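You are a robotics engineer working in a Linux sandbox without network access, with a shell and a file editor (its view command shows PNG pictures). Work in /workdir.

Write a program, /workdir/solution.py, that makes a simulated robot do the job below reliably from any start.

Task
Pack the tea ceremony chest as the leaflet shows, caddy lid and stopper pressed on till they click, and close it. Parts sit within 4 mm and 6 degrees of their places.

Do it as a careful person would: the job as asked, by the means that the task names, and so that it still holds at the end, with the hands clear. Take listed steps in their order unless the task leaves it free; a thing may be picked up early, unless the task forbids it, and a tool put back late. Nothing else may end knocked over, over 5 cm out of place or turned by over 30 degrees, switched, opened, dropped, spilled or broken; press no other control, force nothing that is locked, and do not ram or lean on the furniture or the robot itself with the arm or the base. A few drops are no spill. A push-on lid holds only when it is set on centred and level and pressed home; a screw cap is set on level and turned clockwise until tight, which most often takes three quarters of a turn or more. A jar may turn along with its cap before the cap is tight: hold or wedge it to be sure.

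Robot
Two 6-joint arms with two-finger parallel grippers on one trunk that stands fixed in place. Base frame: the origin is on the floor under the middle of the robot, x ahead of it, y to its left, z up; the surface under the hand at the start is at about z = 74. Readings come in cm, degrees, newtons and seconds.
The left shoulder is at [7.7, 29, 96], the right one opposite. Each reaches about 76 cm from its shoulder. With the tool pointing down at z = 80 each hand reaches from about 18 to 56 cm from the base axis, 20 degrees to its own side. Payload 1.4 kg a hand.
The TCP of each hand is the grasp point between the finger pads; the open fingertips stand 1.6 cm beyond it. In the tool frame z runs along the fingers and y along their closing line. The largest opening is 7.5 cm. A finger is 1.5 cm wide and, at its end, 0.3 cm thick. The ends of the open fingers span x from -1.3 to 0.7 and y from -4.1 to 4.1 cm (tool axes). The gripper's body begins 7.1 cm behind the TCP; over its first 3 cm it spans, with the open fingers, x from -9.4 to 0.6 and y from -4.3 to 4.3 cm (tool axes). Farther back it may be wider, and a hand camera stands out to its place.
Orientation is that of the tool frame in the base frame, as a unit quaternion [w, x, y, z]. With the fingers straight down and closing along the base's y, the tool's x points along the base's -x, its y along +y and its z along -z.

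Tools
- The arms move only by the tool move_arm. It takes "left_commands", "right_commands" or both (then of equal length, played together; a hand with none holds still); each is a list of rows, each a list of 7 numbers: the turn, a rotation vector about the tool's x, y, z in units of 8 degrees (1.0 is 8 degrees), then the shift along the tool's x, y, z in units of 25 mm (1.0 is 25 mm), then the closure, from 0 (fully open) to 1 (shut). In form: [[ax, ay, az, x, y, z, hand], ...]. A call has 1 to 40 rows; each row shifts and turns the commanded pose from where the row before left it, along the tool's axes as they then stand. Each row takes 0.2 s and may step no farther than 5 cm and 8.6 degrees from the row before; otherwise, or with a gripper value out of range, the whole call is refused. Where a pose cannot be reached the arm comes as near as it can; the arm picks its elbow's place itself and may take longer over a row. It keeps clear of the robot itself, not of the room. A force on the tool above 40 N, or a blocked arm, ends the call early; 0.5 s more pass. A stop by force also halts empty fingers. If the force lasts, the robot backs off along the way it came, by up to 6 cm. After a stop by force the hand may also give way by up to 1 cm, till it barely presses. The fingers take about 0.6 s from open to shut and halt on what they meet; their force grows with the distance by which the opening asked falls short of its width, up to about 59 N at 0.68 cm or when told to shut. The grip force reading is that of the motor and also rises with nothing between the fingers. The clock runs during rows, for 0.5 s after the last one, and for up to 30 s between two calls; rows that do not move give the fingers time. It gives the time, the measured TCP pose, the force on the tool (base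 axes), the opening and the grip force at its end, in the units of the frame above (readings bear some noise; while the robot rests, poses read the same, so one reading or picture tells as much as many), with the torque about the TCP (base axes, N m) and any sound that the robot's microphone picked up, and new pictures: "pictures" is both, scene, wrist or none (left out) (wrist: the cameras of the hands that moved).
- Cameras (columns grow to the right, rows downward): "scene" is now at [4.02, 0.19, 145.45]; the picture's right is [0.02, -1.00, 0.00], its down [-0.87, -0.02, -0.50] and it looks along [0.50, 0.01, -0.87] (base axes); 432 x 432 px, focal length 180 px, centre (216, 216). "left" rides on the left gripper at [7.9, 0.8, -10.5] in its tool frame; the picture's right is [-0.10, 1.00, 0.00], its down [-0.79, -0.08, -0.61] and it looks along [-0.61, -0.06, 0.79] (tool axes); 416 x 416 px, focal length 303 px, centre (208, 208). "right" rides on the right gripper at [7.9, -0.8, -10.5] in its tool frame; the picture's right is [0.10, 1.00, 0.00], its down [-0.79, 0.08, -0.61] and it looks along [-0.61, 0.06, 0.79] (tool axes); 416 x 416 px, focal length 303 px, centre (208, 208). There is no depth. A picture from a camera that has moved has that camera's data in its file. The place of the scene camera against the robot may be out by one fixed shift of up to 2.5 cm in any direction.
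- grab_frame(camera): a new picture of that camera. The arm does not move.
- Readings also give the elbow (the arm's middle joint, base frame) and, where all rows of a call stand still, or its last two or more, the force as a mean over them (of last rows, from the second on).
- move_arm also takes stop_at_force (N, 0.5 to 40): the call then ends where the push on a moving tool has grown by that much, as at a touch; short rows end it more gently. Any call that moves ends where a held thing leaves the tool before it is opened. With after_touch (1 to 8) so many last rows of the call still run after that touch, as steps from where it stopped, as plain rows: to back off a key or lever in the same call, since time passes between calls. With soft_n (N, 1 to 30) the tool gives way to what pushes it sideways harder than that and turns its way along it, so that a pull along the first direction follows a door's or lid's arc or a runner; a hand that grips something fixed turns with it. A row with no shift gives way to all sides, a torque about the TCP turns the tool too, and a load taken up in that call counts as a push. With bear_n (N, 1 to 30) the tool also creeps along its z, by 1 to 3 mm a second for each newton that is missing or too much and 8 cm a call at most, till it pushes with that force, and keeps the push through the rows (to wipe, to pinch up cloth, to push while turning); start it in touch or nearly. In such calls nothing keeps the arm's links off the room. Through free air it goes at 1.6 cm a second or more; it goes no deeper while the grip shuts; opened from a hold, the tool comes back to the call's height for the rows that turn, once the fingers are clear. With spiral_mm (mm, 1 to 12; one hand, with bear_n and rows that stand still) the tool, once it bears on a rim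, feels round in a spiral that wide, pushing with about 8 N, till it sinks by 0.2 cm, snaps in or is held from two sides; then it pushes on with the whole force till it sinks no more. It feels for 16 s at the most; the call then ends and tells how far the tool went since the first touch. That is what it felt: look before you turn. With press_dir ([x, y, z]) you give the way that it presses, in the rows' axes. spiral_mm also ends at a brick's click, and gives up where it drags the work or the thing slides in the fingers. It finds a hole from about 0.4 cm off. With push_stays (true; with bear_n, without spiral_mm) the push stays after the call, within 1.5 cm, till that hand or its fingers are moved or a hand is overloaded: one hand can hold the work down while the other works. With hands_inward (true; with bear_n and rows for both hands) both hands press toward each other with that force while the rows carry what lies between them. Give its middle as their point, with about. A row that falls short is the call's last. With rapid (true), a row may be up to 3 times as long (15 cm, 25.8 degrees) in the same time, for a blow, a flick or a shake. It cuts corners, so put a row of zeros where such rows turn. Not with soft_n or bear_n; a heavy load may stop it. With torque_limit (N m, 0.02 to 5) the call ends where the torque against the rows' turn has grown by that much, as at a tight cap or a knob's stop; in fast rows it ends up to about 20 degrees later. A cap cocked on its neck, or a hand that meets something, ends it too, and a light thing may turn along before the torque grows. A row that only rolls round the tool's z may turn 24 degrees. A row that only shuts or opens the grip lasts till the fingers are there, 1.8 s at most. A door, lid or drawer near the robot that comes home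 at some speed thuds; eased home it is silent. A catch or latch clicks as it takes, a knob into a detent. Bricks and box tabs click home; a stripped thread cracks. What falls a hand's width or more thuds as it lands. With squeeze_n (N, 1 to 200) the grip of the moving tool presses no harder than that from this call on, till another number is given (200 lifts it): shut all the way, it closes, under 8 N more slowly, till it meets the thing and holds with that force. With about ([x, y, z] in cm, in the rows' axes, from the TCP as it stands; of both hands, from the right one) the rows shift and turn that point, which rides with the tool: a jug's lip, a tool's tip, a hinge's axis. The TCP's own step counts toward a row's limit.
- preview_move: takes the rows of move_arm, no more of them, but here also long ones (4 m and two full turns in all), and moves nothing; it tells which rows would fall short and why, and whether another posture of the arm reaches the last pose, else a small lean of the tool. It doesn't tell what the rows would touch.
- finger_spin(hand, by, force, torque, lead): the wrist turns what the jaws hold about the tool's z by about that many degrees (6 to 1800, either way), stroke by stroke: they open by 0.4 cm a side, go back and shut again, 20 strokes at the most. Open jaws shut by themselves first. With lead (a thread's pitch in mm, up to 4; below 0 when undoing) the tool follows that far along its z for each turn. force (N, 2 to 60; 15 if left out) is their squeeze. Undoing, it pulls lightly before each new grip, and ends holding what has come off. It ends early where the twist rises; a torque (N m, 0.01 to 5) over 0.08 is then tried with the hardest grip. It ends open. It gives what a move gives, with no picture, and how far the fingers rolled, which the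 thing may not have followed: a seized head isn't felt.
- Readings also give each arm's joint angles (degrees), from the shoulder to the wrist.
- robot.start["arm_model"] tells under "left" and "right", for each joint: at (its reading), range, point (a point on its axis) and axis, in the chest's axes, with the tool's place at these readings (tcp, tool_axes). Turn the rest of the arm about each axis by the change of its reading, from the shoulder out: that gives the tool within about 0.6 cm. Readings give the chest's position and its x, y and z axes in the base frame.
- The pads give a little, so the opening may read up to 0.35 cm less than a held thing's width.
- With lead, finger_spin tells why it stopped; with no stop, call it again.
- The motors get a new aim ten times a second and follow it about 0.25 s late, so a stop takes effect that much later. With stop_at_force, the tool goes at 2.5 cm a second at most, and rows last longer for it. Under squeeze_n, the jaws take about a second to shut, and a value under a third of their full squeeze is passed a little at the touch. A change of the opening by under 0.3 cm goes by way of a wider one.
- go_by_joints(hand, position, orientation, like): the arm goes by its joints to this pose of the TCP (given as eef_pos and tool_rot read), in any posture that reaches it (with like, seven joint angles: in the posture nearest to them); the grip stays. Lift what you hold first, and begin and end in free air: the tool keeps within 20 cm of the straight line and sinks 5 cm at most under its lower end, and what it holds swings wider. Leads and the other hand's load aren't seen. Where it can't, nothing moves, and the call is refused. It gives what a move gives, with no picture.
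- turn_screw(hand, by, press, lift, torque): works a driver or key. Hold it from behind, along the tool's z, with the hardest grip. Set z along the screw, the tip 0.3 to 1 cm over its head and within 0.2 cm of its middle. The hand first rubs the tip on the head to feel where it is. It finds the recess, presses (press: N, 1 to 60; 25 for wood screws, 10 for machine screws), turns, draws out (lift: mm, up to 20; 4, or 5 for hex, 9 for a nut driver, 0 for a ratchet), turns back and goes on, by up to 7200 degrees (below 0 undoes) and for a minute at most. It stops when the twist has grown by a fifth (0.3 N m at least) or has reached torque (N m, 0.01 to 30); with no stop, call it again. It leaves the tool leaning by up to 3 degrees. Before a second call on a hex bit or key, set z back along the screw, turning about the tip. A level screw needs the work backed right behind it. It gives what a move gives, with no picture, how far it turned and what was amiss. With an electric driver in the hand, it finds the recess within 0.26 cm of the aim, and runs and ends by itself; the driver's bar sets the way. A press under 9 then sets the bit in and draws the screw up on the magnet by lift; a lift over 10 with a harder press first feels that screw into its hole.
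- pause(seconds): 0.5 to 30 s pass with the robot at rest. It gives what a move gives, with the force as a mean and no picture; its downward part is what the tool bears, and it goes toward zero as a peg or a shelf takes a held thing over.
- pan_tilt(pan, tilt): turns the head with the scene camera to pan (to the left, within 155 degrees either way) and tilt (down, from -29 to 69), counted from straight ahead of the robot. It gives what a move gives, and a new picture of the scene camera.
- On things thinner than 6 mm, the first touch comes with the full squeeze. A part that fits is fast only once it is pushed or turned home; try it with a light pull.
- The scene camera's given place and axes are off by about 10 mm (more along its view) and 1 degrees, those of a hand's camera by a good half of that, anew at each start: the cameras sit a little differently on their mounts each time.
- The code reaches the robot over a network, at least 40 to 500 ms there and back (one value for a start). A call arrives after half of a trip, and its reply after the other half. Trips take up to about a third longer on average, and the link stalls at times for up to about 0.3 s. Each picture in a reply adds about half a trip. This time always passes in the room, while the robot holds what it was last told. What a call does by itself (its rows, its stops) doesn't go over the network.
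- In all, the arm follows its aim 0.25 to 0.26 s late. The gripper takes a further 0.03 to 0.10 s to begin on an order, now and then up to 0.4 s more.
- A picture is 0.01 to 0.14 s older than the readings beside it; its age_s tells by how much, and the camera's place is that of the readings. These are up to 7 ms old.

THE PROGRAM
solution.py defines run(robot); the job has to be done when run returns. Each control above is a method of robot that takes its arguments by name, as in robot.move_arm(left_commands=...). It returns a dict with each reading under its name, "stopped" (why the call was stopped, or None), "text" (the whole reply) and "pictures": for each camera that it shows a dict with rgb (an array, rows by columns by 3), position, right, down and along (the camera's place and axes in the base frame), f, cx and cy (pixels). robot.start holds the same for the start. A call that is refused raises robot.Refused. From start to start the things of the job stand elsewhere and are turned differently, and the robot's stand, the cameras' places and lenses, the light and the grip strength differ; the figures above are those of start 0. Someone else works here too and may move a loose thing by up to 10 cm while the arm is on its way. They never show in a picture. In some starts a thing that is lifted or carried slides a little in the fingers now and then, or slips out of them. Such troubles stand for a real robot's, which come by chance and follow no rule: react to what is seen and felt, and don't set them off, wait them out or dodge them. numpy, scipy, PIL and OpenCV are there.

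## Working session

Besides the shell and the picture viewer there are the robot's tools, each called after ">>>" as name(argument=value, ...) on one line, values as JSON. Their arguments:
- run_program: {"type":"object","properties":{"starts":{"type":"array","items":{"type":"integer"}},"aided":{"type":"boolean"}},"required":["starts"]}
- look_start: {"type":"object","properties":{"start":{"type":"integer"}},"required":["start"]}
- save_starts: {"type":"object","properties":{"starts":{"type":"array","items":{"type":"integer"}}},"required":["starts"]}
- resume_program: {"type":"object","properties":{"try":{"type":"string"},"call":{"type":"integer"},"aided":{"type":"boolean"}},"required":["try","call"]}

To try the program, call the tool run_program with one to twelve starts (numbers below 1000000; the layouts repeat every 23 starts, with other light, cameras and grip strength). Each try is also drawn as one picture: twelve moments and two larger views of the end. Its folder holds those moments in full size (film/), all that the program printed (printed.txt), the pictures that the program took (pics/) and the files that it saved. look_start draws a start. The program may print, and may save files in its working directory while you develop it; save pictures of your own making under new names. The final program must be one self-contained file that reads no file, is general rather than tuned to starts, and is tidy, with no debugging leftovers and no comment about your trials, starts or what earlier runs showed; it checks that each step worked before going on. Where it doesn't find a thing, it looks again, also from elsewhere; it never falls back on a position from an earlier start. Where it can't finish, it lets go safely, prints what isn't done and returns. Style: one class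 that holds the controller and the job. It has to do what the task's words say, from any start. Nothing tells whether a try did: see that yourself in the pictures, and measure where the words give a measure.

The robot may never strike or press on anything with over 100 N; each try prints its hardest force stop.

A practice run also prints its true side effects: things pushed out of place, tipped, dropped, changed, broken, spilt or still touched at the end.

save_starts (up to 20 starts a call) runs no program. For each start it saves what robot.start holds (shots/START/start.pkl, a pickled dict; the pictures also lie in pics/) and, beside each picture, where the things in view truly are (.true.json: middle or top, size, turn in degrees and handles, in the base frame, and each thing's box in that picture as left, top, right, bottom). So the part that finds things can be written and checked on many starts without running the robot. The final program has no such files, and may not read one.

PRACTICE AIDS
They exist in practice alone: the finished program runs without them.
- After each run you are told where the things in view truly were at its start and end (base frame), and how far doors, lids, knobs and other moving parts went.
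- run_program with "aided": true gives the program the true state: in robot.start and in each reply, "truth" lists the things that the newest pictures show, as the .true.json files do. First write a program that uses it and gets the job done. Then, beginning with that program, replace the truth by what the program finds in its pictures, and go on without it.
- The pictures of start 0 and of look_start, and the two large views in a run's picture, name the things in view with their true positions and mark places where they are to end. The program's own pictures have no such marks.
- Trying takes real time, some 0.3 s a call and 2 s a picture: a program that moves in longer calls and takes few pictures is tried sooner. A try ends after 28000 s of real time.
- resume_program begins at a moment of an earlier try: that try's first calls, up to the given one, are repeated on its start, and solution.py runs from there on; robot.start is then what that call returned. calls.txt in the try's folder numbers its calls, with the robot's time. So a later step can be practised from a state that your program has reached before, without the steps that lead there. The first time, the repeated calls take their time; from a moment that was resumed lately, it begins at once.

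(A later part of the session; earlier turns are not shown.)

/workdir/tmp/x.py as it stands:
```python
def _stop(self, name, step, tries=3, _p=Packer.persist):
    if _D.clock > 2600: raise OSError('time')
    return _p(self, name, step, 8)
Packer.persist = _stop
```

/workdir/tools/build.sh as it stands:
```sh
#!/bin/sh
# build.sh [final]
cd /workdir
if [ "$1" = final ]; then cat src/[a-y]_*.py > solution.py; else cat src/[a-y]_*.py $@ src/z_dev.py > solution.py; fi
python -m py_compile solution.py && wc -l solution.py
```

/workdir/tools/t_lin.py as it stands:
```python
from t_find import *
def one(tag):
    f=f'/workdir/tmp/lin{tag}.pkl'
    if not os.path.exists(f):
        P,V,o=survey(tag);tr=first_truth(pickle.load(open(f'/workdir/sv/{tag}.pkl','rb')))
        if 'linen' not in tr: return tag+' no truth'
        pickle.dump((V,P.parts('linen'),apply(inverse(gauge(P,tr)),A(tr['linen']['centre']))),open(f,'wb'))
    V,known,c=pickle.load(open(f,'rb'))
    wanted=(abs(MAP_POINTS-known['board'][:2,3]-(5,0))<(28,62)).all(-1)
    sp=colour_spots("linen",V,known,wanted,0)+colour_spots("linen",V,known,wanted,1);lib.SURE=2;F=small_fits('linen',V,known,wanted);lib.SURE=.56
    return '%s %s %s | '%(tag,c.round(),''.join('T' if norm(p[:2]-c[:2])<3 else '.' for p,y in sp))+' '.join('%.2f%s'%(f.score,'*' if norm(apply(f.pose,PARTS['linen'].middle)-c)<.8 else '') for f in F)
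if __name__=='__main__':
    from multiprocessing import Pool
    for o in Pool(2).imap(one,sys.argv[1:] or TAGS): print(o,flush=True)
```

```bash
cd /workdir; cat src/c_where.py src/c_colour.py
```

```text
# The map of the table on which parts are searched: rows run along x and columns along y.
MAP_CORNER = np.array([16.0, -78.0])
MAP_CELL = 0.3
MAP_SHAPE = (216, 512)
MAP_POINTS = MAP_CORNER + MAP_CELL * np.moveaxis(np.indices(MAP_SHAPE), 0, -1)

# A fit with this score needs no second look.
SURE = 0.56


def flatten(view, image, height):
    """An image of a view, laid out on the map as if all it shows were at one height."""
    x, y, z, origin = inverse(view.pose)[:3].T
    plane = np.c_[MAP_CELL * y, MAP_CELL * x, origin + MAP_CORNER[0] * x + MAP_CORNER[1] * y + height * z]
    lens = np.array([[view.focal, 0, view.centre[0]], [0, view.focal, view.centre[1]], [0, 0, 1]])
    flat = cv2.warpPerspective(image, lens @ plane, MAP_SHAPE[::-1], flags=cv2.INTER_LINEAR | cv2.WARP_INVERSE_MAP)
    rows, columns = np.ogrid[:MAP_SHAPE[0], :MAP_SHAPE[1]]
    flat[plane[2, 0] * columns + plane[2, 1] * rows + plane[2, 2] < 3] = 0
    return flat


def blurred(image, size):
    return cv2.GaussianBlur(image, (0, 0), size / MAP_CELL)


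def summits(score, count, apart):
    """The highest cells of a map that lie some way apart."""
    tops = np.argwhere((score == cv2.dilate(score, np.ones((int(2 * apart / MAP_CELL),) * 2))) & (score > 0))
    return [tuple(cell) for cell in sorted(tops, key=lambda cell: -score[tuple(cell)])[:count]]


def beyond_sides(name, yaw):
    """How far map cells round a part's middle lie beyond its long sides, and beyond its short ones."""
    half = PARTS[name].high[:2]
    cells = int(1.15 * norm(half) / MAP_CELL)
    span = np.arange(-cells, cells + 1) * MAP_CELL
    local = (span[:, None] + 1j * span) * np.exp(-1j * yaw)
    return abs(local.real) - half[0], abs(local.imag) - half[1]


def best_matches(pairs, height):
    """Level poses at which a map agrees best with a pattern; pairs holds the two for each yaw."""
    scores = [cv2.filter2D(np.float32(image), -1, np.float32(pattern), borderType=cv2.BORDER_CONSTANT)
              for image, pattern in pairs.values()]
    yaws = np.array(list(pairs))[np.argmax(scores, 0)]
    return [yawed(yaws[cell], (*MAP_POINTS[cell], height)) for cell in summits(np.max(scores, 0), 4, 1.0)]


def board_guesses(views):
    """Poses at which the board's outline takes in most of the green that some views show."""
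    green = sum(flatten(view, view.clear * likeness(view.rgb * view.gains, ["green"]), TABLE + 1) for view in views)
    share = green / (0.5 + sum(flatten(view, view.clear, TABLE + 1) for view in views))
    outside = {yaw: np.maximum(*beyond_sides("board", yaw)) for yaw in np.arange(-32, 33, 8) * DEG}
    return best_matches({yaw: (blurred(share, 1.5), 2 * (far < 0) - (far < 7)) for yaw, far in outside.items()}, TABLE)


def rectangle_guesses(name, views, height):
    """Poses at which the straight edges of some views, laid out at a height, frame a part."""
    total, seen, pairs = 0, 0.7, {}
    for view in views:
        clear = cv2.erode(flatten(view, view.clear, height), np.ones((3, 3)))
        dx, dy = np.gradient(flatten(view, view.rgb, height), axis=(0, 1))
        doubled = ((dx + 1j * dy) ** 2).sum(-1)
        total, seen = total + clear * doubled / (abs(doubled) + 300), seen + clear
    for yaw in np.arange(-90, 90, 3) * DEG:
        x, y = beyond_sides(name, yaw)
        pairs[yaw] = (total / seen * np.exp(-2j * yaw)).real, np.sign(x - y) * np.exp(-4.5 * np.maximum(x, y) ** 2)
    return best_matches(pairs, height)


def unexplained(view, known):
    """Where a view shows neither the robot nor a known part."""
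    free = np.ones_like(view.clear)
    for name, T in known.items():
        for body in PARTS[name].solids[name == "board":]:
            fill_hull(free, view, apply(T, body.edges[::3, :3]), 0)
    return view.clear * cv2.erode(free, np.ones((5, 5)))


def faint_edges(view, mask):
    """Where a view shows a sharp edge that is pale on both sides, as of white linen on the table."""
    fine, coarse = (cv2.GaussianBlur(view.rgb, (0, 0), size) for size in (1.0, 2.0))
    pale = cv2.erode(mask * likeness(view.rgb * view.gains, ["white", "wood"]), np.ones((9, 9)))
    white = cv2.dilate(likeness(fine * view.gains, ["white"]), np.ones((5, 5)))
    return cv2.dilate(pale * white * np.clip(norm(fine - coarse) / 2.5 - 0.8, 0, 1), np.ones((5, 5)))


def on_leaflet(board, points):
    """Which of some points lie behind the board, where the leaflet stands with its white paper and its pictures."""
    x, y = np.moveaxis((points[..., :2] - board[:2, 3]) @ board[:2, :2], -1, 0)
    return (x > 17.2) & (abs(y) < 24)


def colour_spots(name, views, known, wanted, faint):
    """Points that look like a part in all views, each with the heading of its patch's long side."""
    shape, images, layers = PARTS[name], [], []
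    for view in views:
        mask = unexplained(view, known)
        like = faint_edges(view, mask) if faint else likeness(view.rgb * view.gains, shape.colours)
        images.append(np.dstack([mask * like, mask]))
    wanted = wanted * (1 - 0.7 * on_leaflet(known["board"], MAP_POINTS))
    heights = TABLE + np.array([0.9, 1.9, 3.0, 4.5, 6.0, 8.0, 11.0])
    for height in heights:
        like, seen = np.moveaxis(sum(flatten(view, image, height) for view, image in zip(views, images)), -1, 0)
        near, far = (blurred(like, size) / (blurred(seen, size) + (5 if faint else 0.8))
                     for size in (0.4 * shape.high[0], 1.5 * shape.high[0] + 1))
        layers.append((near - far) * wanted * (1 if height < TABLE + 1 + shape.high[2] else 0.6))
    score, spots = np.max(layers, 0), []
    for cell in summits(score, 3 if faint else 5, 2.0):
        level = np.argmax([layer[cell] for layer in layers])
        patches = cv2.connectedComponents((layers[level] > 0.4 * score[cell]).astype(np.uint8))[1]
        patch = np.argwhere(patches == patches[cell]).astype(np.float32)
        middle, sides, angle = cv2.minAreaRect(patch)
        if score[cell] > 0.03:
            spots.append((np.r_[MAP_CORNER + np.array(middle) * MAP_CELL, heights[level]],
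                          (angle + 90 * (sides[0] > sides[1])) * DEG))
    return spots


def about_middle(name, middle, turn):
    """The pose of a part that has its middle at a point and is turned like another pose."""
    return placed(turn, middle - turn[:3, :3] @ PARTS[name].middle)


def turned_over(name, T, turn):
    """A part's pose after a turn about its middle, given in its own axes."""
    return T @ pose(PARTS[name].middle, turn) @ pose(-PARTS[name].middle)


def laid_flat(name, T, known):
    """The pose of a bar put flat on its lowest face, if it lies on level ground with nothing near that it could lean on."""
    points, middle = apply(T, PARTS[name].points), apply(T, PARTS[name].middle)
    floor = ground(known["board"], points)
    points[:, 2] = floor.min() + 0.5
    if np.ptp(floor) or middle[2] > floor[0] + 1.4 or clearance(points, known).min() < 0.3:
        return T
    axis = T[:3, abs(T[2, :3]).argmax()]
    return about_middle(name, middle, swung(T, axis * np.sign(axis[2]), UP))


def in_sight(points, view, known):
    return ((sample(view.clear, project(view, points)) > 0.99) & ~hidden(points, view.pose[:3, 3], known)
            & ((points - view.pose[:3, 3]) @ view.pose[:3, 2] > 2))


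def colour_shares(name, T, views, known):
    """How much of a part at a pose has its colours in the views, how much of its patches, and of its surroundings."""
    shape, like, seen = PARTS[name], np.array([0.0, 2.0, 0.0]), np.array([1e-6, 2.0, 1e-6])
    for view in views:
        lines, sight = trace(name, shape.solids[0].edges, T, view, {}), unit(view.pose[:3, 3] - apply(T, shape.middle))
        probes = [(2, (lines.pixels + 6 * lines.normal)[lines.outline], shape.colours)]
        for k, local, colours in [(0, 0.8 * (shape.points - shape.middle) + shape.middle, shape.colours)] + [
                (1, piece.points, piece.colours) for piece in shape.patches if sight @ T[:3, :3] @ piece.normal > 0.4]:
            points = apply(T, local)
            probes.append((k, project(view, points[in_sight(points, view, known)]), colours))
        for k, pixels, colours in probes:
            like[k] += likeness(sample(view.rgb, pixels) * view.gains, colours).sum()
            seen[k] += len(pixels)
    return like / seen


def credit(name, found, views, known):
    """How much speaks for a fit: its edges and colours, that it is in plain sight, and that it rests on something."""
    body, patches, around = colour_shares(name, found.pose, views, known)
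    gap = abs(clearance(apply(found.pose, PARTS[name].points), known).min())
    factors = [0.5 + 1.5 * body, 1 if name in MARKS else 0.55 + 0.7 * patches, 1.15 - (0.35 if name == "linen" else 0.6) * around,
               0.45 + 0.7 * found.share, 1.2 - 0.5 * gap, 1 if name in REVERSIBLE else 1.8 + found.pose[2, 2],
               name != "linen" or not on_leaflet(known["board"], apply(found.pose, PARTS[name].middle))]
    return (found.match + 0.4 * found.detail) * found.count / (found.count + 15) * np.clip(factors, 0.55, 1).prod()


def best_pose(name, guesses, shift, turn, views, known):
    """Fit a resting part from several guesses, and the best of them again."""
    shape, fits = PARTS[name], []
    for keep, narrow in ((5, 1.0), (3, 0.5), (1, 0.25)):
        spread = scatter(shift, turn, pose(shape.middle)) * narrow ** 2
        fits = [found for found in (fit(name, shape.edges, T, spread, views, known, 2.0) for T in guesses) if found]
        for found in fits:
            found.score = credit(name, found, views, known)
        fits = sorted(fits, key=lambda found: -found.score)[:keep]
        guesses = [found.pose for found in fits]
        if len(guesses) == 5 and shape.round:
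            guesses.append(turned_over(name, guesses[0], (np.pi, 0, 0)))
    return fits


def best_views(name, point, views, known):
    """The few views that show the surroundings of a point best."""
    around = point + 0.7 * PARTS[name].high[0] * directions(20) * (1, 1, 0.3)
    worth = [in_sight(around, view, known).mean() / norm(point - view.pose[:3, 3]) for view in views]
    return [views[k] for k in np.argsort(worth)[::-1][:4] if worth[k] > 0.4 * max(worth)]


def tumbled_guesses(name, last, views, known):
    """Poses near a box's last one, level or not, at which its rim lies on edges that no known part explains."""
    rng, (x, y, _) = np.random.default_rng(0), PARTS[name].high
    corners = np.array([[x, y, 0], [-x, y, 0], [-x, -y, 0], [x, -y, 0]])
    rim, fields = np.linspace(corners, np.roll(corners, 1, 0), 8, axis=1).reshape(-1, 3), []
    for view in views:
        rows, columns = np.gradient(view.rgb, axis=(0, 1))
        doubled, free = ((columns + 1j * rows) ** 2).sum(-1), view.clear.copy()
        for other, T in known.items():
            for pixel in trace(other, PARTS[other].edges, T, view, known).pixels.round().astype(int):
                cv2.circle(free, pixel.tolist(), 4, 0, -1)
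        doubled *= free / (abs(doubled) + 60)
        fields.append(np.dstack([doubled.real, doubled.imag]).astype(np.float32))
    twists = rng.normal(size=(40000, 6)) * [4.5, 4.5, 0, 0.3, 0.3, 0.25] + np.r_[last[:2, 3], np.zeros(4)]
    twists[:, 2] = RIMS[name] + rng.uniform(TABLE, min(last[2, 3] + 2, TABLE + 13), len(twists))
    twists[::3, 2:5] = RIMS[name] + last[2, 3], 0, 0
    for blur, keep in ((7, 1500), (5, 800), (3.5, 400), (2.5, 200), (1.8, 200)):
        poses = np.array([nudge(twist) for twist in twists]) @ yawed(yaw_of(last))
        score = np.zeros((len(poses), 4))
        for view, field in zip(views, fields):
            pixels = project(view, apply(poses, rim)).reshape(-1, 4, 8, 2)
            run = (unit(pixels[:, :, -1] - pixels[:, :, 0]) @ [1, -1j]) ** 2
            found = sample(cv2.GaussianBlur(field, (0, 0), blur), pixels).mean(2) @ [1, 1j]
            score = score - (found * run).real
        best = np.argsort(-np.sqrt(score.clip(0) + 0.02).sum(1))[:keep]
        twists = np.repeat(twists[best], 12, 0) + rng.normal(size=(12 * keep, 6)) * np.repeat([0.06, 0.008], 3) * blur
    return list(poses[best[[0, 10, 50, 150]]])


def box_fits(name, views, known, last):
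    """Fits of a wooden box wherever the views show a level rectangle of its size, and near its last pose."""
    guesses = [T for T in rectangle_guesses(name, views, TABLE + 0.7 + RIMS[name])
               if all(norm((T - known[box])[:2, 3]) > 12 for box in RIMS if box in known)]
    if last is not None:
        guesses += tumbled_guesses(name, last, best_views(name, last[:3, 3], views, {}), known)
    return [found for T in guesses for found in best_pose(name, [T @ pose(-UP * RIMS[name])], 0.6, 2 * DEG,
                                                          best_views(name, T[:3, 3], views, known), known)]


def small_fits(name, views, known, wanted):
    """The best fit of a small part at each place where the views show its colours: outside the boxes first."""
    shape, fits = PARTS[name], []
    for masked in (known, {other: T for other, T in known.items() if other not in (*RIMS, "bowl")}):
        spots = colour_spots(name, views, masked, wanted, False)
        for point, yaw in spots + (colour_spots(name, views, masked, wanted, True) if name == "linen" else []):
            column = np.linspace((*point[:2], TABLE + 14), (*point[:2], TABLE), 281)
            foot, some = column[np.argmax(clearance(column, known) < 0.02)], best_views(name, point, views, known)
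            middle = np.r_[point[:2], max(foot[2] + min(shape.high[0], shape.middle[2]), point[2] - 1.5)]
            slides = [pose((0, along, 0)) for along in ((0,) if shape.round else (-4.5, -2.2, 0, 2.2, 4.5))]
            turns = ([swung(np.eye(4), UP, axis + 1e-6) for axis in directions(36)] if shape.round
                     else [yawed(yaw) @ pose(turn=(0, roll * DEG, 0)) for roll in (-25, 0, 25)])
            upright = best_pose(name, [yawed(yaw, foot) @ slide for slide in slides],
                                (0.7, 0.7, 0.2), (DEG, DEG, 3 * DEG), some, known)
            leaning = best_pose(name, [about_middle(name, middle, turn) @ slide for turn in turns for slide in slides],
                                0.8, 14 * DEG if shape.round else (4 * DEG, 10 * DEG, 3 * DEG), some, known)
            for found in leaning:
                found.score -= 0.03
            fits += sorted(upright + leaning, key=lambda found: found.score)[-1:]
            if name in MARKS and upright + leaning:
                T = fits[-1].pose = right_way_round(name, fits[-1].pose, views, known)
                sign = colour_shares(name, T, some, known)[1] if shape.patches else mark_strength(name, T, views, known)
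                fits[-1].score += 0.3 * (sign - 0.6)
            if fits and fits[-1].score > SURE + 0.05:
                break
        if any(found.score > 0.35 for found in fits):
            break
    for found in fits:
        if name == "holder" and abs(found.pose[2, 2]) < 0.5:
            evidence = hollowness(name, found.pose, views, known)
            found.pose = turned_over(name, found.pose, (np.pi * (evidence < 0), 0, 0))
            found.score = min(found.score, SURE - 0.05 + abs(evidence) / 4)
    return fits


def hollowness(name, T, views, known):
    """How much some views speak for a lying cup being open at its top: the open end is the darker one."""
    shape, evidence = PARTS[name], 0.0
    for view in views:
        for side in (-1, 1):
            points = apply(T, np.vstack([(1 + side) * shape.middle, 0.9 * shape.points + 0.1 * shape.middle]))
            facing = side * unit(view.pose[:3, 3] - points[0]) @ T[:3, 2]
            if facing > 0.15 and in_sight(points[:1], view, known).all():
                light = sample(view.rgb, project(view, points)).mean(1) + 1
                evidence += side * facing * np.clip(np.log(0.32 * np.percentile(light, 75) / light[0]), -0.5, 0.5)
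    return evidence


def mark_strength(name, T, views, known):
    """How clearly some view shows a part's mark, if the part has this pose."""
    along, art = MARKS[name]
    pattern = cv2.resize(np.array([["#+. ".index(cell) for cell in row] for row in art], np.float32), None, fx=2, fy=2)
    pattern = (pattern - pattern.mean()) / pattern.std() / pattern.size
    x, y = (0.05 * (size / 2 - 0.5 - np.arange(size)) for size in np.add(pattern.shape, (8, 14)))
    points = apply(T, np.stack(np.broadcast_arrays(x[:, None], y + along, PARTS[name].high[2]), -1))
    best = 0.0
    for view in views:
        facing = unit(view.pose[:3, 3] - points[0, 0]) @ T[:3, 2]
        if facing > 0.35 and in_sight(points[::5, ::5].reshape(-1, 3), view, known).all():
            blue = sample(view.rgb, project(view, points))[..., 2].copy()
            agreement = cv2.matchTemplate(blue, pattern, cv2.TM_CCOEFF_NORMED)
            contrast = abs(cv2.matchTemplate(blue, pattern, cv2.TM_CCORR))
            best = max(best, (agreement * contrast / (contrast + 1.5)).max())
    return best


def right_way_round(name, T, views, known):
    """Among the poses with the same outline, the one that suits a part's mark and patches best."""
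    poses = [turned_over(name, T @ yawed(yaw), (0, roll * DEG, 0)) for yaw in (0, np.pi) for roll in (0, 90, 180, 270)]
    return max(poses, key=lambda other: max(mark_strength(name, other, views, known), 0.4) + 0.01 * other[2, 2]
               + colour_shares(name, other, views, known)[1])


# Ranges of log red/green, log blue/green and log brightness, once the board has BOARD_COLOUR.
BOARD_COLOUR = np.array([103.0, 124.0, 109.0])
COLOURS = {
    "green": [(-0.35, -0.09), (-0.30, 0.02), (3.0, 5.2)],
    "wood": [(-0.03, 0.35), (-0.65, -0.03), (3.2, 9.0)],
    "celadon": [(-0.13, -0.02), (-0.26, 0.02), (4.1, 9.0)],
    "purple": [(0.12, 0.70), (0.22, 1.20), (2.5, 9.0)],
    "blue": [(-0.70, -0.02), (0.12, 1.20), (2.5, 9.0)],
    "tea": [(-0.50, -0.05), (-1.50, -0.45), (3.0, 9.0)],
    "red": [(0.55, 3.00), (-0.30, 0.08), (2.5, 9.0)],
    "orange": [(0.40, 1.00), (-1.80, -0.26), (3.0, 9.0)],
    "brown": [(0.14, 0.48), (-0.42, -0.07), (2.8, 5.0)],
    "pink": [(0.14, 0.75), (-0.10, 0.18), (3.0, 9.0)],
    "black": [(-0.40, 0.35), (-0.35, 0.35), (0.0, 3.6)],
    "grey": [(-0.12, 0.15), (-0.25, 0.25), (3.4, 4.5)],
    "straw": [(0.00, 0.50), (-1.20, -0.36), (3.4, 9.0)],
    "white": [(-0.06, 0.07), (-0.07, 0.12), (4.3, 9.0)],
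}


def likeness(rgb, colours):
    """How well pixels agree with any of some named colours, in 0..1."""
    r, g, b = np.moveaxis(np.log(rgb + 8, dtype=np.float32), -1, 0)
    measures = (r - g, 0.04), (b - g, 0.04), ((r + g + b) / 3, 0.5)
    margins = [np.min([np.minimum(value - low, high - value) / soft
                       for (value, soft), (low, high) in zip(measures, COLOURS[colour])], 0) for colour in colours]
    return np.minimum(np.clip(np.add(margins, 0.5), 0, 1).sum(0), 1)


def white_balance(views):
    """Gains that give the green board its standard colour in one camera's views."""
    rgb = np.vstack([flatten(view, view.rgb, TABLE)[flatten(view, view.clear, TABLE) > 0.9] for view in views])
    r, g, b = np.log(rgb + 8).T
    green = (r + b - 2 * g < -0.22) & (r - g < -0.03) & (b - g > -0.35) & (g > 4)
    return BOARD_COLOUR / np.median(rgb[green], 0) if green.sum() > 200 else np.ones(3)
```

```bash
cd /workdir; cat src/f_seeing.py
```

```text
    # ---------------------------------------------------------------------------- seeing

    def views_of(self, reply):
        return [self.aligned(make_view(hand, reply["pictures"][hand], self.state))
                for hand in SIDE if hand in (reply.get("pictures") or {})]

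    def aligned(self, view):
        """A view with its pose, colours and mask of the robot as they are now believed to have been."""
        self.advance(view.state)
        view.pose, view.gains = self.at(view.camera), self.gains.get(view.hand, view.gains)
        mask_robot(view, {hand: (self.at(hand), self.body(hand)) for hand in SIDE})
        return view

    def calibrate(self, view):
        """Find how a hand's camera sits from the outline of the fingers."""
        whole = Record(**{**vars(self.aligned(view)), "clear": view.frame})
        slope, tool = self.relation(view.hand, view.camera), self.at(view.hand)
        guesses = [np.r_[depth * (inverse(tool) @ view.pose)[:3, 2], 0, 0, 0] for depth in (-1.4, -0.7, 0, 0.7, 1.4)]
        fits = [fit(view.hand, finger_edges(view.state.opening[view.hand]), tool @ nudge(guess),
                    slope @ self.covariance @ slope.T + FIT_FLOOR, [whole], {}) for guess in guesses]
        guess, found = max(zip(guesses, fits), key=lambda pair: pair[1].match)
        self.update(slope, found.information, found.pull + found.information @ guess, 0.98)

    def track(self, name, view):
        """Refine a part's pose in a view, if that shows it well.  Gives how much of it matched."""
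        slope, view.pose = self.relation(name, view.camera), self.at(view.camera)
        found = fit(name, PARTS[name].edges, self.at(name), slope @ self.covariance @ slope.T + FIT_FLOOR,
                    [view], self.parts())
        if not found or found.count < 14 or found.surprise > 6:
            return 0.0
        if found.match > (0.7 if found.share < 0.25 and found.count < 60 else 0.2 if name == "board" else 0.46):
            self.update(slope, found.information, found.pull)
            view.pose = self.at(view.camera)
        return found.match * found.count

    def review(self, views, names):
        """Go through earlier views again and fit these parts in each.  Gives how much of them matched."""
        now, matched = self.state, 0.0
        for view in views:
            self.aligned(view)
            matched += sum(self.track(name, view) for name in names)
        self.advance(now)
        return matched

    def find_board(self, views):
        """Fit the board to some views in several orders, and keep the outcome that matches best."""
        self.gains = {hand: white_balance([view for view in views if view.hand == hand]) for hand in SIDE}
        self.review(views, [])
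        guesses = board_guesses(views)
        if not guesses or colour_shares("board", guesses[0], views, {})[0] < 0.2:
            return False
        now = self.state
        for view in views[:4]:
            self.calibrate(view)
        self.advance(now)
        self.put("board", guesses[0])
        self.loosen("board", (1.5, 1.5, 0), (0, 0, 2.5 * DEG))
        start, outcomes = (self.arms, self.nodes, self.covariance), []
        for first in range(0, len(views), 7):
            self.arms, self.nodes, self.covariance = deepcopy(start)
            outcomes.append((self.review(views[first:] + views[:first], ["board"]), self.arms, self.nodes))
        _, self.arms, self.nodes = max(outcomes, key=lambda outcome: outcome[0])
        self.covariance = 0.1 * start[2]
        return True

    def candidates(self, name, views, near=None, within=16):
        """Fits of a part in some views, anywhere on the table or near a point; the best one first."""
        if not views:
            return []
        if name in RIMS:
            fits = box_fits(name, views, self.parts(name, *self.contents(name)), self.parts().get(name))
        else:
            wanted = (abs(MAP_POINTS - self.at("board")[:2, 3] - (5, 0)) < (28, 62)).all(-1)
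            fits = small_fits(name, views, self.parts(name), wanted & (near is None or norm(MAP_POINTS - near[:2]) < within))
        fits = sorted((found for found in fits if found.score > 0.2), key=lambda found: -found.score)
        return [found for k, found in enumerate(fits) if all(misfit(name, found.pose, better.pose)[0] > 1 for better in fits[:k])]

    def accept(self, name, fits, least):
        """Take up the best of some fits, if it is good enough."""
        good = [found for found in fits if found.score > least]
        if good:
            self.missing.discard(name)
            self.last_found = name
            self.rest(name, max(good, key=lambda found: found.score).pose)
        return bool(good)

    def rest(self, name, T):
        """Take a part to lie loose at about this pose, and quite upright if it is nearly so on level ground."""
        shape, board = PARTS[name], self.at("board")
        if name in REVERSIBLE and T[2, 2] < 0:
            T = turned_over(name, T, (np.pi, 0, 0))
        if name in RIMS and T[0, 0] < 0:
            T = T @ yawed(np.pi)
        if name in MARKS:
            T = laid_flat(name, T, self.parts(name))
        floor = ground(board, apply(T, 0.7 * shape.points[shape.points[:, 2] < 0.1]))
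        if tilt_of(T) < (7 if shape.round else 2) * DEG and np.ptp(floor) == 0 and abs(T[2, 3] - floor[0]) < 0.35:
            self.put(name, yawed(yaw_of(T), (*apply(T, shape.middle)[:2], floor[0])), "board")
            self.loosen(name, (0.25, 0.25, 0.04), (0.3 * DEG, 0.3 * DEG, DEG))
        else:
            self.put(name, T, "board")
            self.shake(name, 0.25)

    def shake(self, name, by):
        """Allow that a part has moved and turned by about so much: between the pads that hold it, or on its support."""
        shape, carrier, T = PARTS[name], self.nodes[name].parent, self.at(name)
        if carrier in SIDE:
            self.loosen(name, by * np.array([0.6, 0.07, 0.6]), by * np.array([0.07, 0.35, 0.07]), self.at(carrier) @ pose(PAD))
        else:
            size, out = shape.high - shape.middle, min(by, 0.3) if tilt_of(T) < 5 * DEG else by
            self.loosen(name, (by, by, out), 0.6 * np.array([out, out, by]) / np.sqrt(size @ size - size ** 2), T @ pose(shape.middle))

    def look(self, *hands):
        """Fresh views from some hands; the board shows where their cameras truly are."""
        views = [view for hand in hands for view in self.views_of(self.robot.grab_frame(camera=hand))]
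        for view in views:
            self.track("board", view)
        return views

    def confirm(self, name, views, least=0.4):
        """Follow a part in fresh views, also if it has moved a little.  False: not there; None: out of sight."""
        shape, T, known, slot = PARTS[name], self.at(name), self.parts(name), self.nodes[name].slot
        kept, best = self.covariance[slot, slot].copy(), None
        for by in (0, 0.4, 1.2):
            self.shake(name, by)
            slopes = [self.relation(name, view.camera) for view in views]
            fits = [fit(name, shape.edges, T, slope @ self.covariance @ slope.T + FIT_FLOOR, [view], known)
                    for slope, view in zip(slopes, views)]
            self.covariance[slot, slot] = kept
            counts = np.array([found.count if found else 0 for found in fits])
            hits = counts * [found.match if found else 0 for found in fits]
            match = hits.sum() / (counts.sum() + 6) - 0.1 * np.sqrt(by)
            if best is None or match > best[0]:
                best = match, by, np.argsort(-hits)
            if match > 0.64:
                break
        match, by, order = best
        if match < least:
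            return None if counts.sum() < 25 else False
        self.shake(name, by)
        for k in order:
            self.track(name, views[k])
        if self.nodes[name].parent == "board" and tilt_of(T) > 30 * DEG:
            self.bed(name)
        if name in MARKS and self.nodes[name].parent not in SIDE:
            self.check_mark(name, views)
        return True

    def bed(self, name):
        """Take in that a lying part, which is seen close over the table or the board, touches it."""
        for _ in range(2):
            T, points = self.at(name), PARTS[name].points
            room = clearance(apply(T, points), {"board": self.at("board")})
            lever = np.r_[T[2, :3], np.cross(points[room.argmin()], T[2, :3])]
            if room.min() < 0.7:
                self.update(self.relation(name, "board"), 200 * np.outer(lever, lever), -200 * lever * room.min())

    def check_mark(self, name, views):
        """Take a part to lie another way round if its mark clearly shows that."""
        known, old = self.parts(name), self.at(name)
        new = right_way_round(name, old, views, known)
        if mark_strength(name, new, views, known) > max(0.6, mark_strength(name, old, views, known) + 0.12):
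            self.rest(name, new)

    def tour(self):
        """Lead both hands over the table, by another way than last time, and collect their views."""
        views = []
        for step in range(len(LOOKOUTS)):
            goals = {hand: joints_for(hand, lookout(hand, step + 3 * (hand == "left"), 5 * (self.tours % 3)))
                     for hand in SIDE}
            reply = self.follow({hand: paced(hand, np.linspace(self.state.q[hand], goal, 12))
                                 for hand, goal in goals.items()}, pictures="wrist")
            views += self.views_of(reply)
            for arm in self.arms.values():
                arm.opening = WIDE
        self.tours += 1
        return views

    def survey(self):
        """Look the table over; learn the errors of the cameras and arms, and where the parts lie."""
        views = self.views_of(self.robot.start)
        for hand, arm in self.arms.items():
            self.anchor(hand)
            arm.opening = 3.0
        views += self.tour()
        while not self.find_board(views):
            if self.tours > 2:
                raise RuntimeError("the work board is not in sight")
            views += self.tour()
        self.make_map(views)
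        for name in PARTS:
            if name not in self.nodes and not self.examine(name, views):
                self.search(name)
        self.last_found = None

    def make_map(self, views):
        """Find the parts in some views.  Each large one serves to fit the cameras and arms afresh."""
        doubt = self.covariance.copy()
        for name in ("board", *RIMS):
            if name == "board" or self.accept(name, self.candidates(name, views), 0.4):
                self.covariance[:len(doubt)] = self.covariance[:, :len(doubt)] = 0
                self.covariance[:len(doubt), :len(doubt)] = doubt
                self.review(views, list(self.parts())[::-1])
        for name in PARTS:
            if name not in self.nodes:
                self.accept(name, self.candidates(name, views), SURE)

    def inspect(self, name, point, within):
        """Views from three sides of where a part may lie, within some distance of a point."""
        views, spread = [], min(within + max(PARTS[name].radius - 6, 0), 12)
        distances = min(15 + 2 * spread, 31) + np.array([0, 5, 10])
        for _ in range(3):
            for hand in sorted(SIDE, key=lambda hand: norm(point - shoulder(hand))):
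                eyes = [view.pose[:3, 3] for view in views]
                if not self.held(hand) and self.watch(hand, point + directions(40) * (spread, spread, 0), name, distances, eyes):
                    views += [view for view in self.look(hand) if all(norm(view.pose[:3, 3] - eye) > 4 for eye in eyes)]
                    if len(views) > len(eyes):
                        break
        self.review(views, list(self.parts(name)))
        return views

    def examine(self, name, views, near=None, least=0.42):
        """Find a part in some views, with a close look at each place that leaves doubt."""
        fits, guesses = [], self.candidates(name, views, near)[:3]
        for guess, rival in zip(guesses, [other.score for other in guesses[1:]] + [0]):
            point = apply(guess.pose, PARTS[name].middle)
            if guess.score > SURE:
                fits.append(guess)
            else:
                close = self.inspect(name, point, 2)
                fits += self.candidates(name, close if len(close) > 1 else close + views, point, 7)
            if self.accept(name, fits, np.clip(rival + 0.2, least - 0.06 * (name in RIMS), SURE)):
                return True
        return False

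    def search(self, name):
        """Find a part that is not where it was: near that place first, then all over the table."""
        if name in self.nodes:
            near = apply(self.at(name), PARTS[name].middle)
            if self.examine(name, self.inspect(name, near, 9), near):
                return
        for hand in SIDE:
            if self.held(hand):
                self.set_aside(hand)
            self.travel(hand, lookout(hand, 2))
        views = self.tour()
        self.review(views, list(self.parts(name)))
        if not self.examine(name, views, least=0.33):
            raise RuntimeError("the %s is nowhere to be seen" % name)
```

```bash
cd /workdir; tools/build.sh tmp/x.py; cd tools; ls ../sv; time python t_lin.py 36 34 23 29; cat t_find.py
```

```text
2384 solution.py
0.pkl
1.pkl
10.pkl
100.pkl
101.pkl
102.pkl
107.pkl
11.pkl
116.pkl
117.pkl
118.pkl
119.pkl
12.pkl
120.pkl
121.pkl
127.pkl
129.pkl
13.pkl
132.pkl
135.pkl
137.pkl
14.pkl
15.pkl
16.pkl
17.pkl
18.pkl
19.pkl
2.pkl
20.pkl
21.pkl
22.pkl
23.pkl
25.pkl
27.pkl
29.pkl
3.pkl
30.pkl
32.pkl
33.pkl
34.pkl
36.pkl
4.pkl
42.pkl
5.pkl
6.pkl
8.pkl
9.pkl
36 [ 25. -22.  77.] ...T.... | 0.30 0.17 0.24 0.27 0.08 0.28 0.24 0.34 0.27 0.32 0.27 0.08 0.29 0.28 0.17 0.28
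34 [ 24. -26.  77.] T....T.. | 0.71* 0.38 0.18 0.18 0.17 0.69* 0.21 0.13
23 [ 52. -38.  77.] T....T.. | 0.63* 0.27 0.20 0.32 0.18 0.64* 0.16 0.34
29 [ 57. -43.  77.] T....T.. | 0.75* 0.33 0.33 0.24 0.27 0.75* 0.32 0.37
from lib import *
import lib
TAGS=[f[12:-4] for f in sorted(glob.glob('/workdir/sv/*.pkl'))]
def gauge(P,tr):
    N=[n for n in ('board',*RIMS) if n in P.nodes];a,b=[A([tr[n]['centre'][:2] for n in N]),A([P.at(n)[:2,3] for n in N])];za,zb=(a-a.mean(0))@[1,1j],(b-b.mean(0))@[1,1j]
    return yawed(np.angle(za@zb.conj()),[*a.mean(0),0])@pose([*-b.mean(0),0])
SC={}
for fn in ('box_fits','small_fits'):
    def w(name,*a,f=getattr(lib,fn)):
        r=f(name,*a);SC[name]=sorted(r,key=lambda f:-f.score);return r
    setattr(lib,fn,w)
def survey(tag,small=True):
    l=pickle.load(open(f'/workdir/sv/{tag}.pkl','rb'));P=Packer(Record(Refused=Exception,start=l[0][2]));V=[];t0=time.time()
    for i,(c,k,r) in enumerate(l):
        if i: P.note(r)
        vs=P.views_of(r)
        for v in vs: v.i=i
        V+=vs
    R=[];rv=P.review;P.review=lambda *a:(R.append(rv(*a)),R[-1])[1];P.find_board(V)
    tr=first_truth(l[:i+1]);out=[tag,str(np.array(R[1:]).astype(int)//10)];f=P.candidates
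    if not small: P.candidates=lambda n,v:f(n,v) if n in RIMS else []
    P.make_map(V);G=gauge(P,tr)
    for n in list(PARTS)[1:]:
        if n not in P.nodes: out.append('\n    MISS %s %s'%(n,['%.2f'%f.score for f in SC.get(n,[])][:4]));continue
        T=G@P.at(n);t=tr.get(n);f=SC[n][0]
        if not t: out.append(n+'?');continue
        e=apply(T,PARTS[n].middle)-t['centre'];tt=min(t['tilt'],180-t['tilt']) if n in REVERSIBLE else t['tilt'];dt=tilt_of(T)/DEG-tt;per=360 if n in MARKS else 180;dy=0 if PARTS[n].round else (yaw_of(T)/DEG-t['yaw']-90+per/2)%per-per/2
        if norm(e)>.6 or abs(dt)>6 or abs(dy)>3: out.append('\n    BAD %s %s dt%.0f dy%.0f m%.2f s%.2f'%(n,e,dt,dy,f.match,f.score))
        else: out.append('%s%.0f'%(n[:3],100*f.score))
        if n in MARKS: out.append('(%.0f/%.0f)'%tuple(100*mark_strength(n,P.at(n)@yawed(a),V,P.parts(n)) for a in (0,np.pi)))
    if small: pickle.dump((P.parts(),{h:(P.at(h+' base'),P.arms[h].errors) for h in SIDE}),open(f'/workdir/tmp/w{tag}.pkl','wb'))
    out.append('%.0fs'%(time.time()-t0))
    return P,V,' '.join(sorted(out,key=lambda s:s[0]=='\n'))
def one(tag): return survey(tag,'big' not in os.environ)[2]
if __name__=='__main__':
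    from multiprocessing import Pool
    for o in Pool(2).imap(one,sys.argv[1:] or TAGS): print(o,flush=True)
real	2m28.961s
user	4m24.288s
sys	0m1.483s
```

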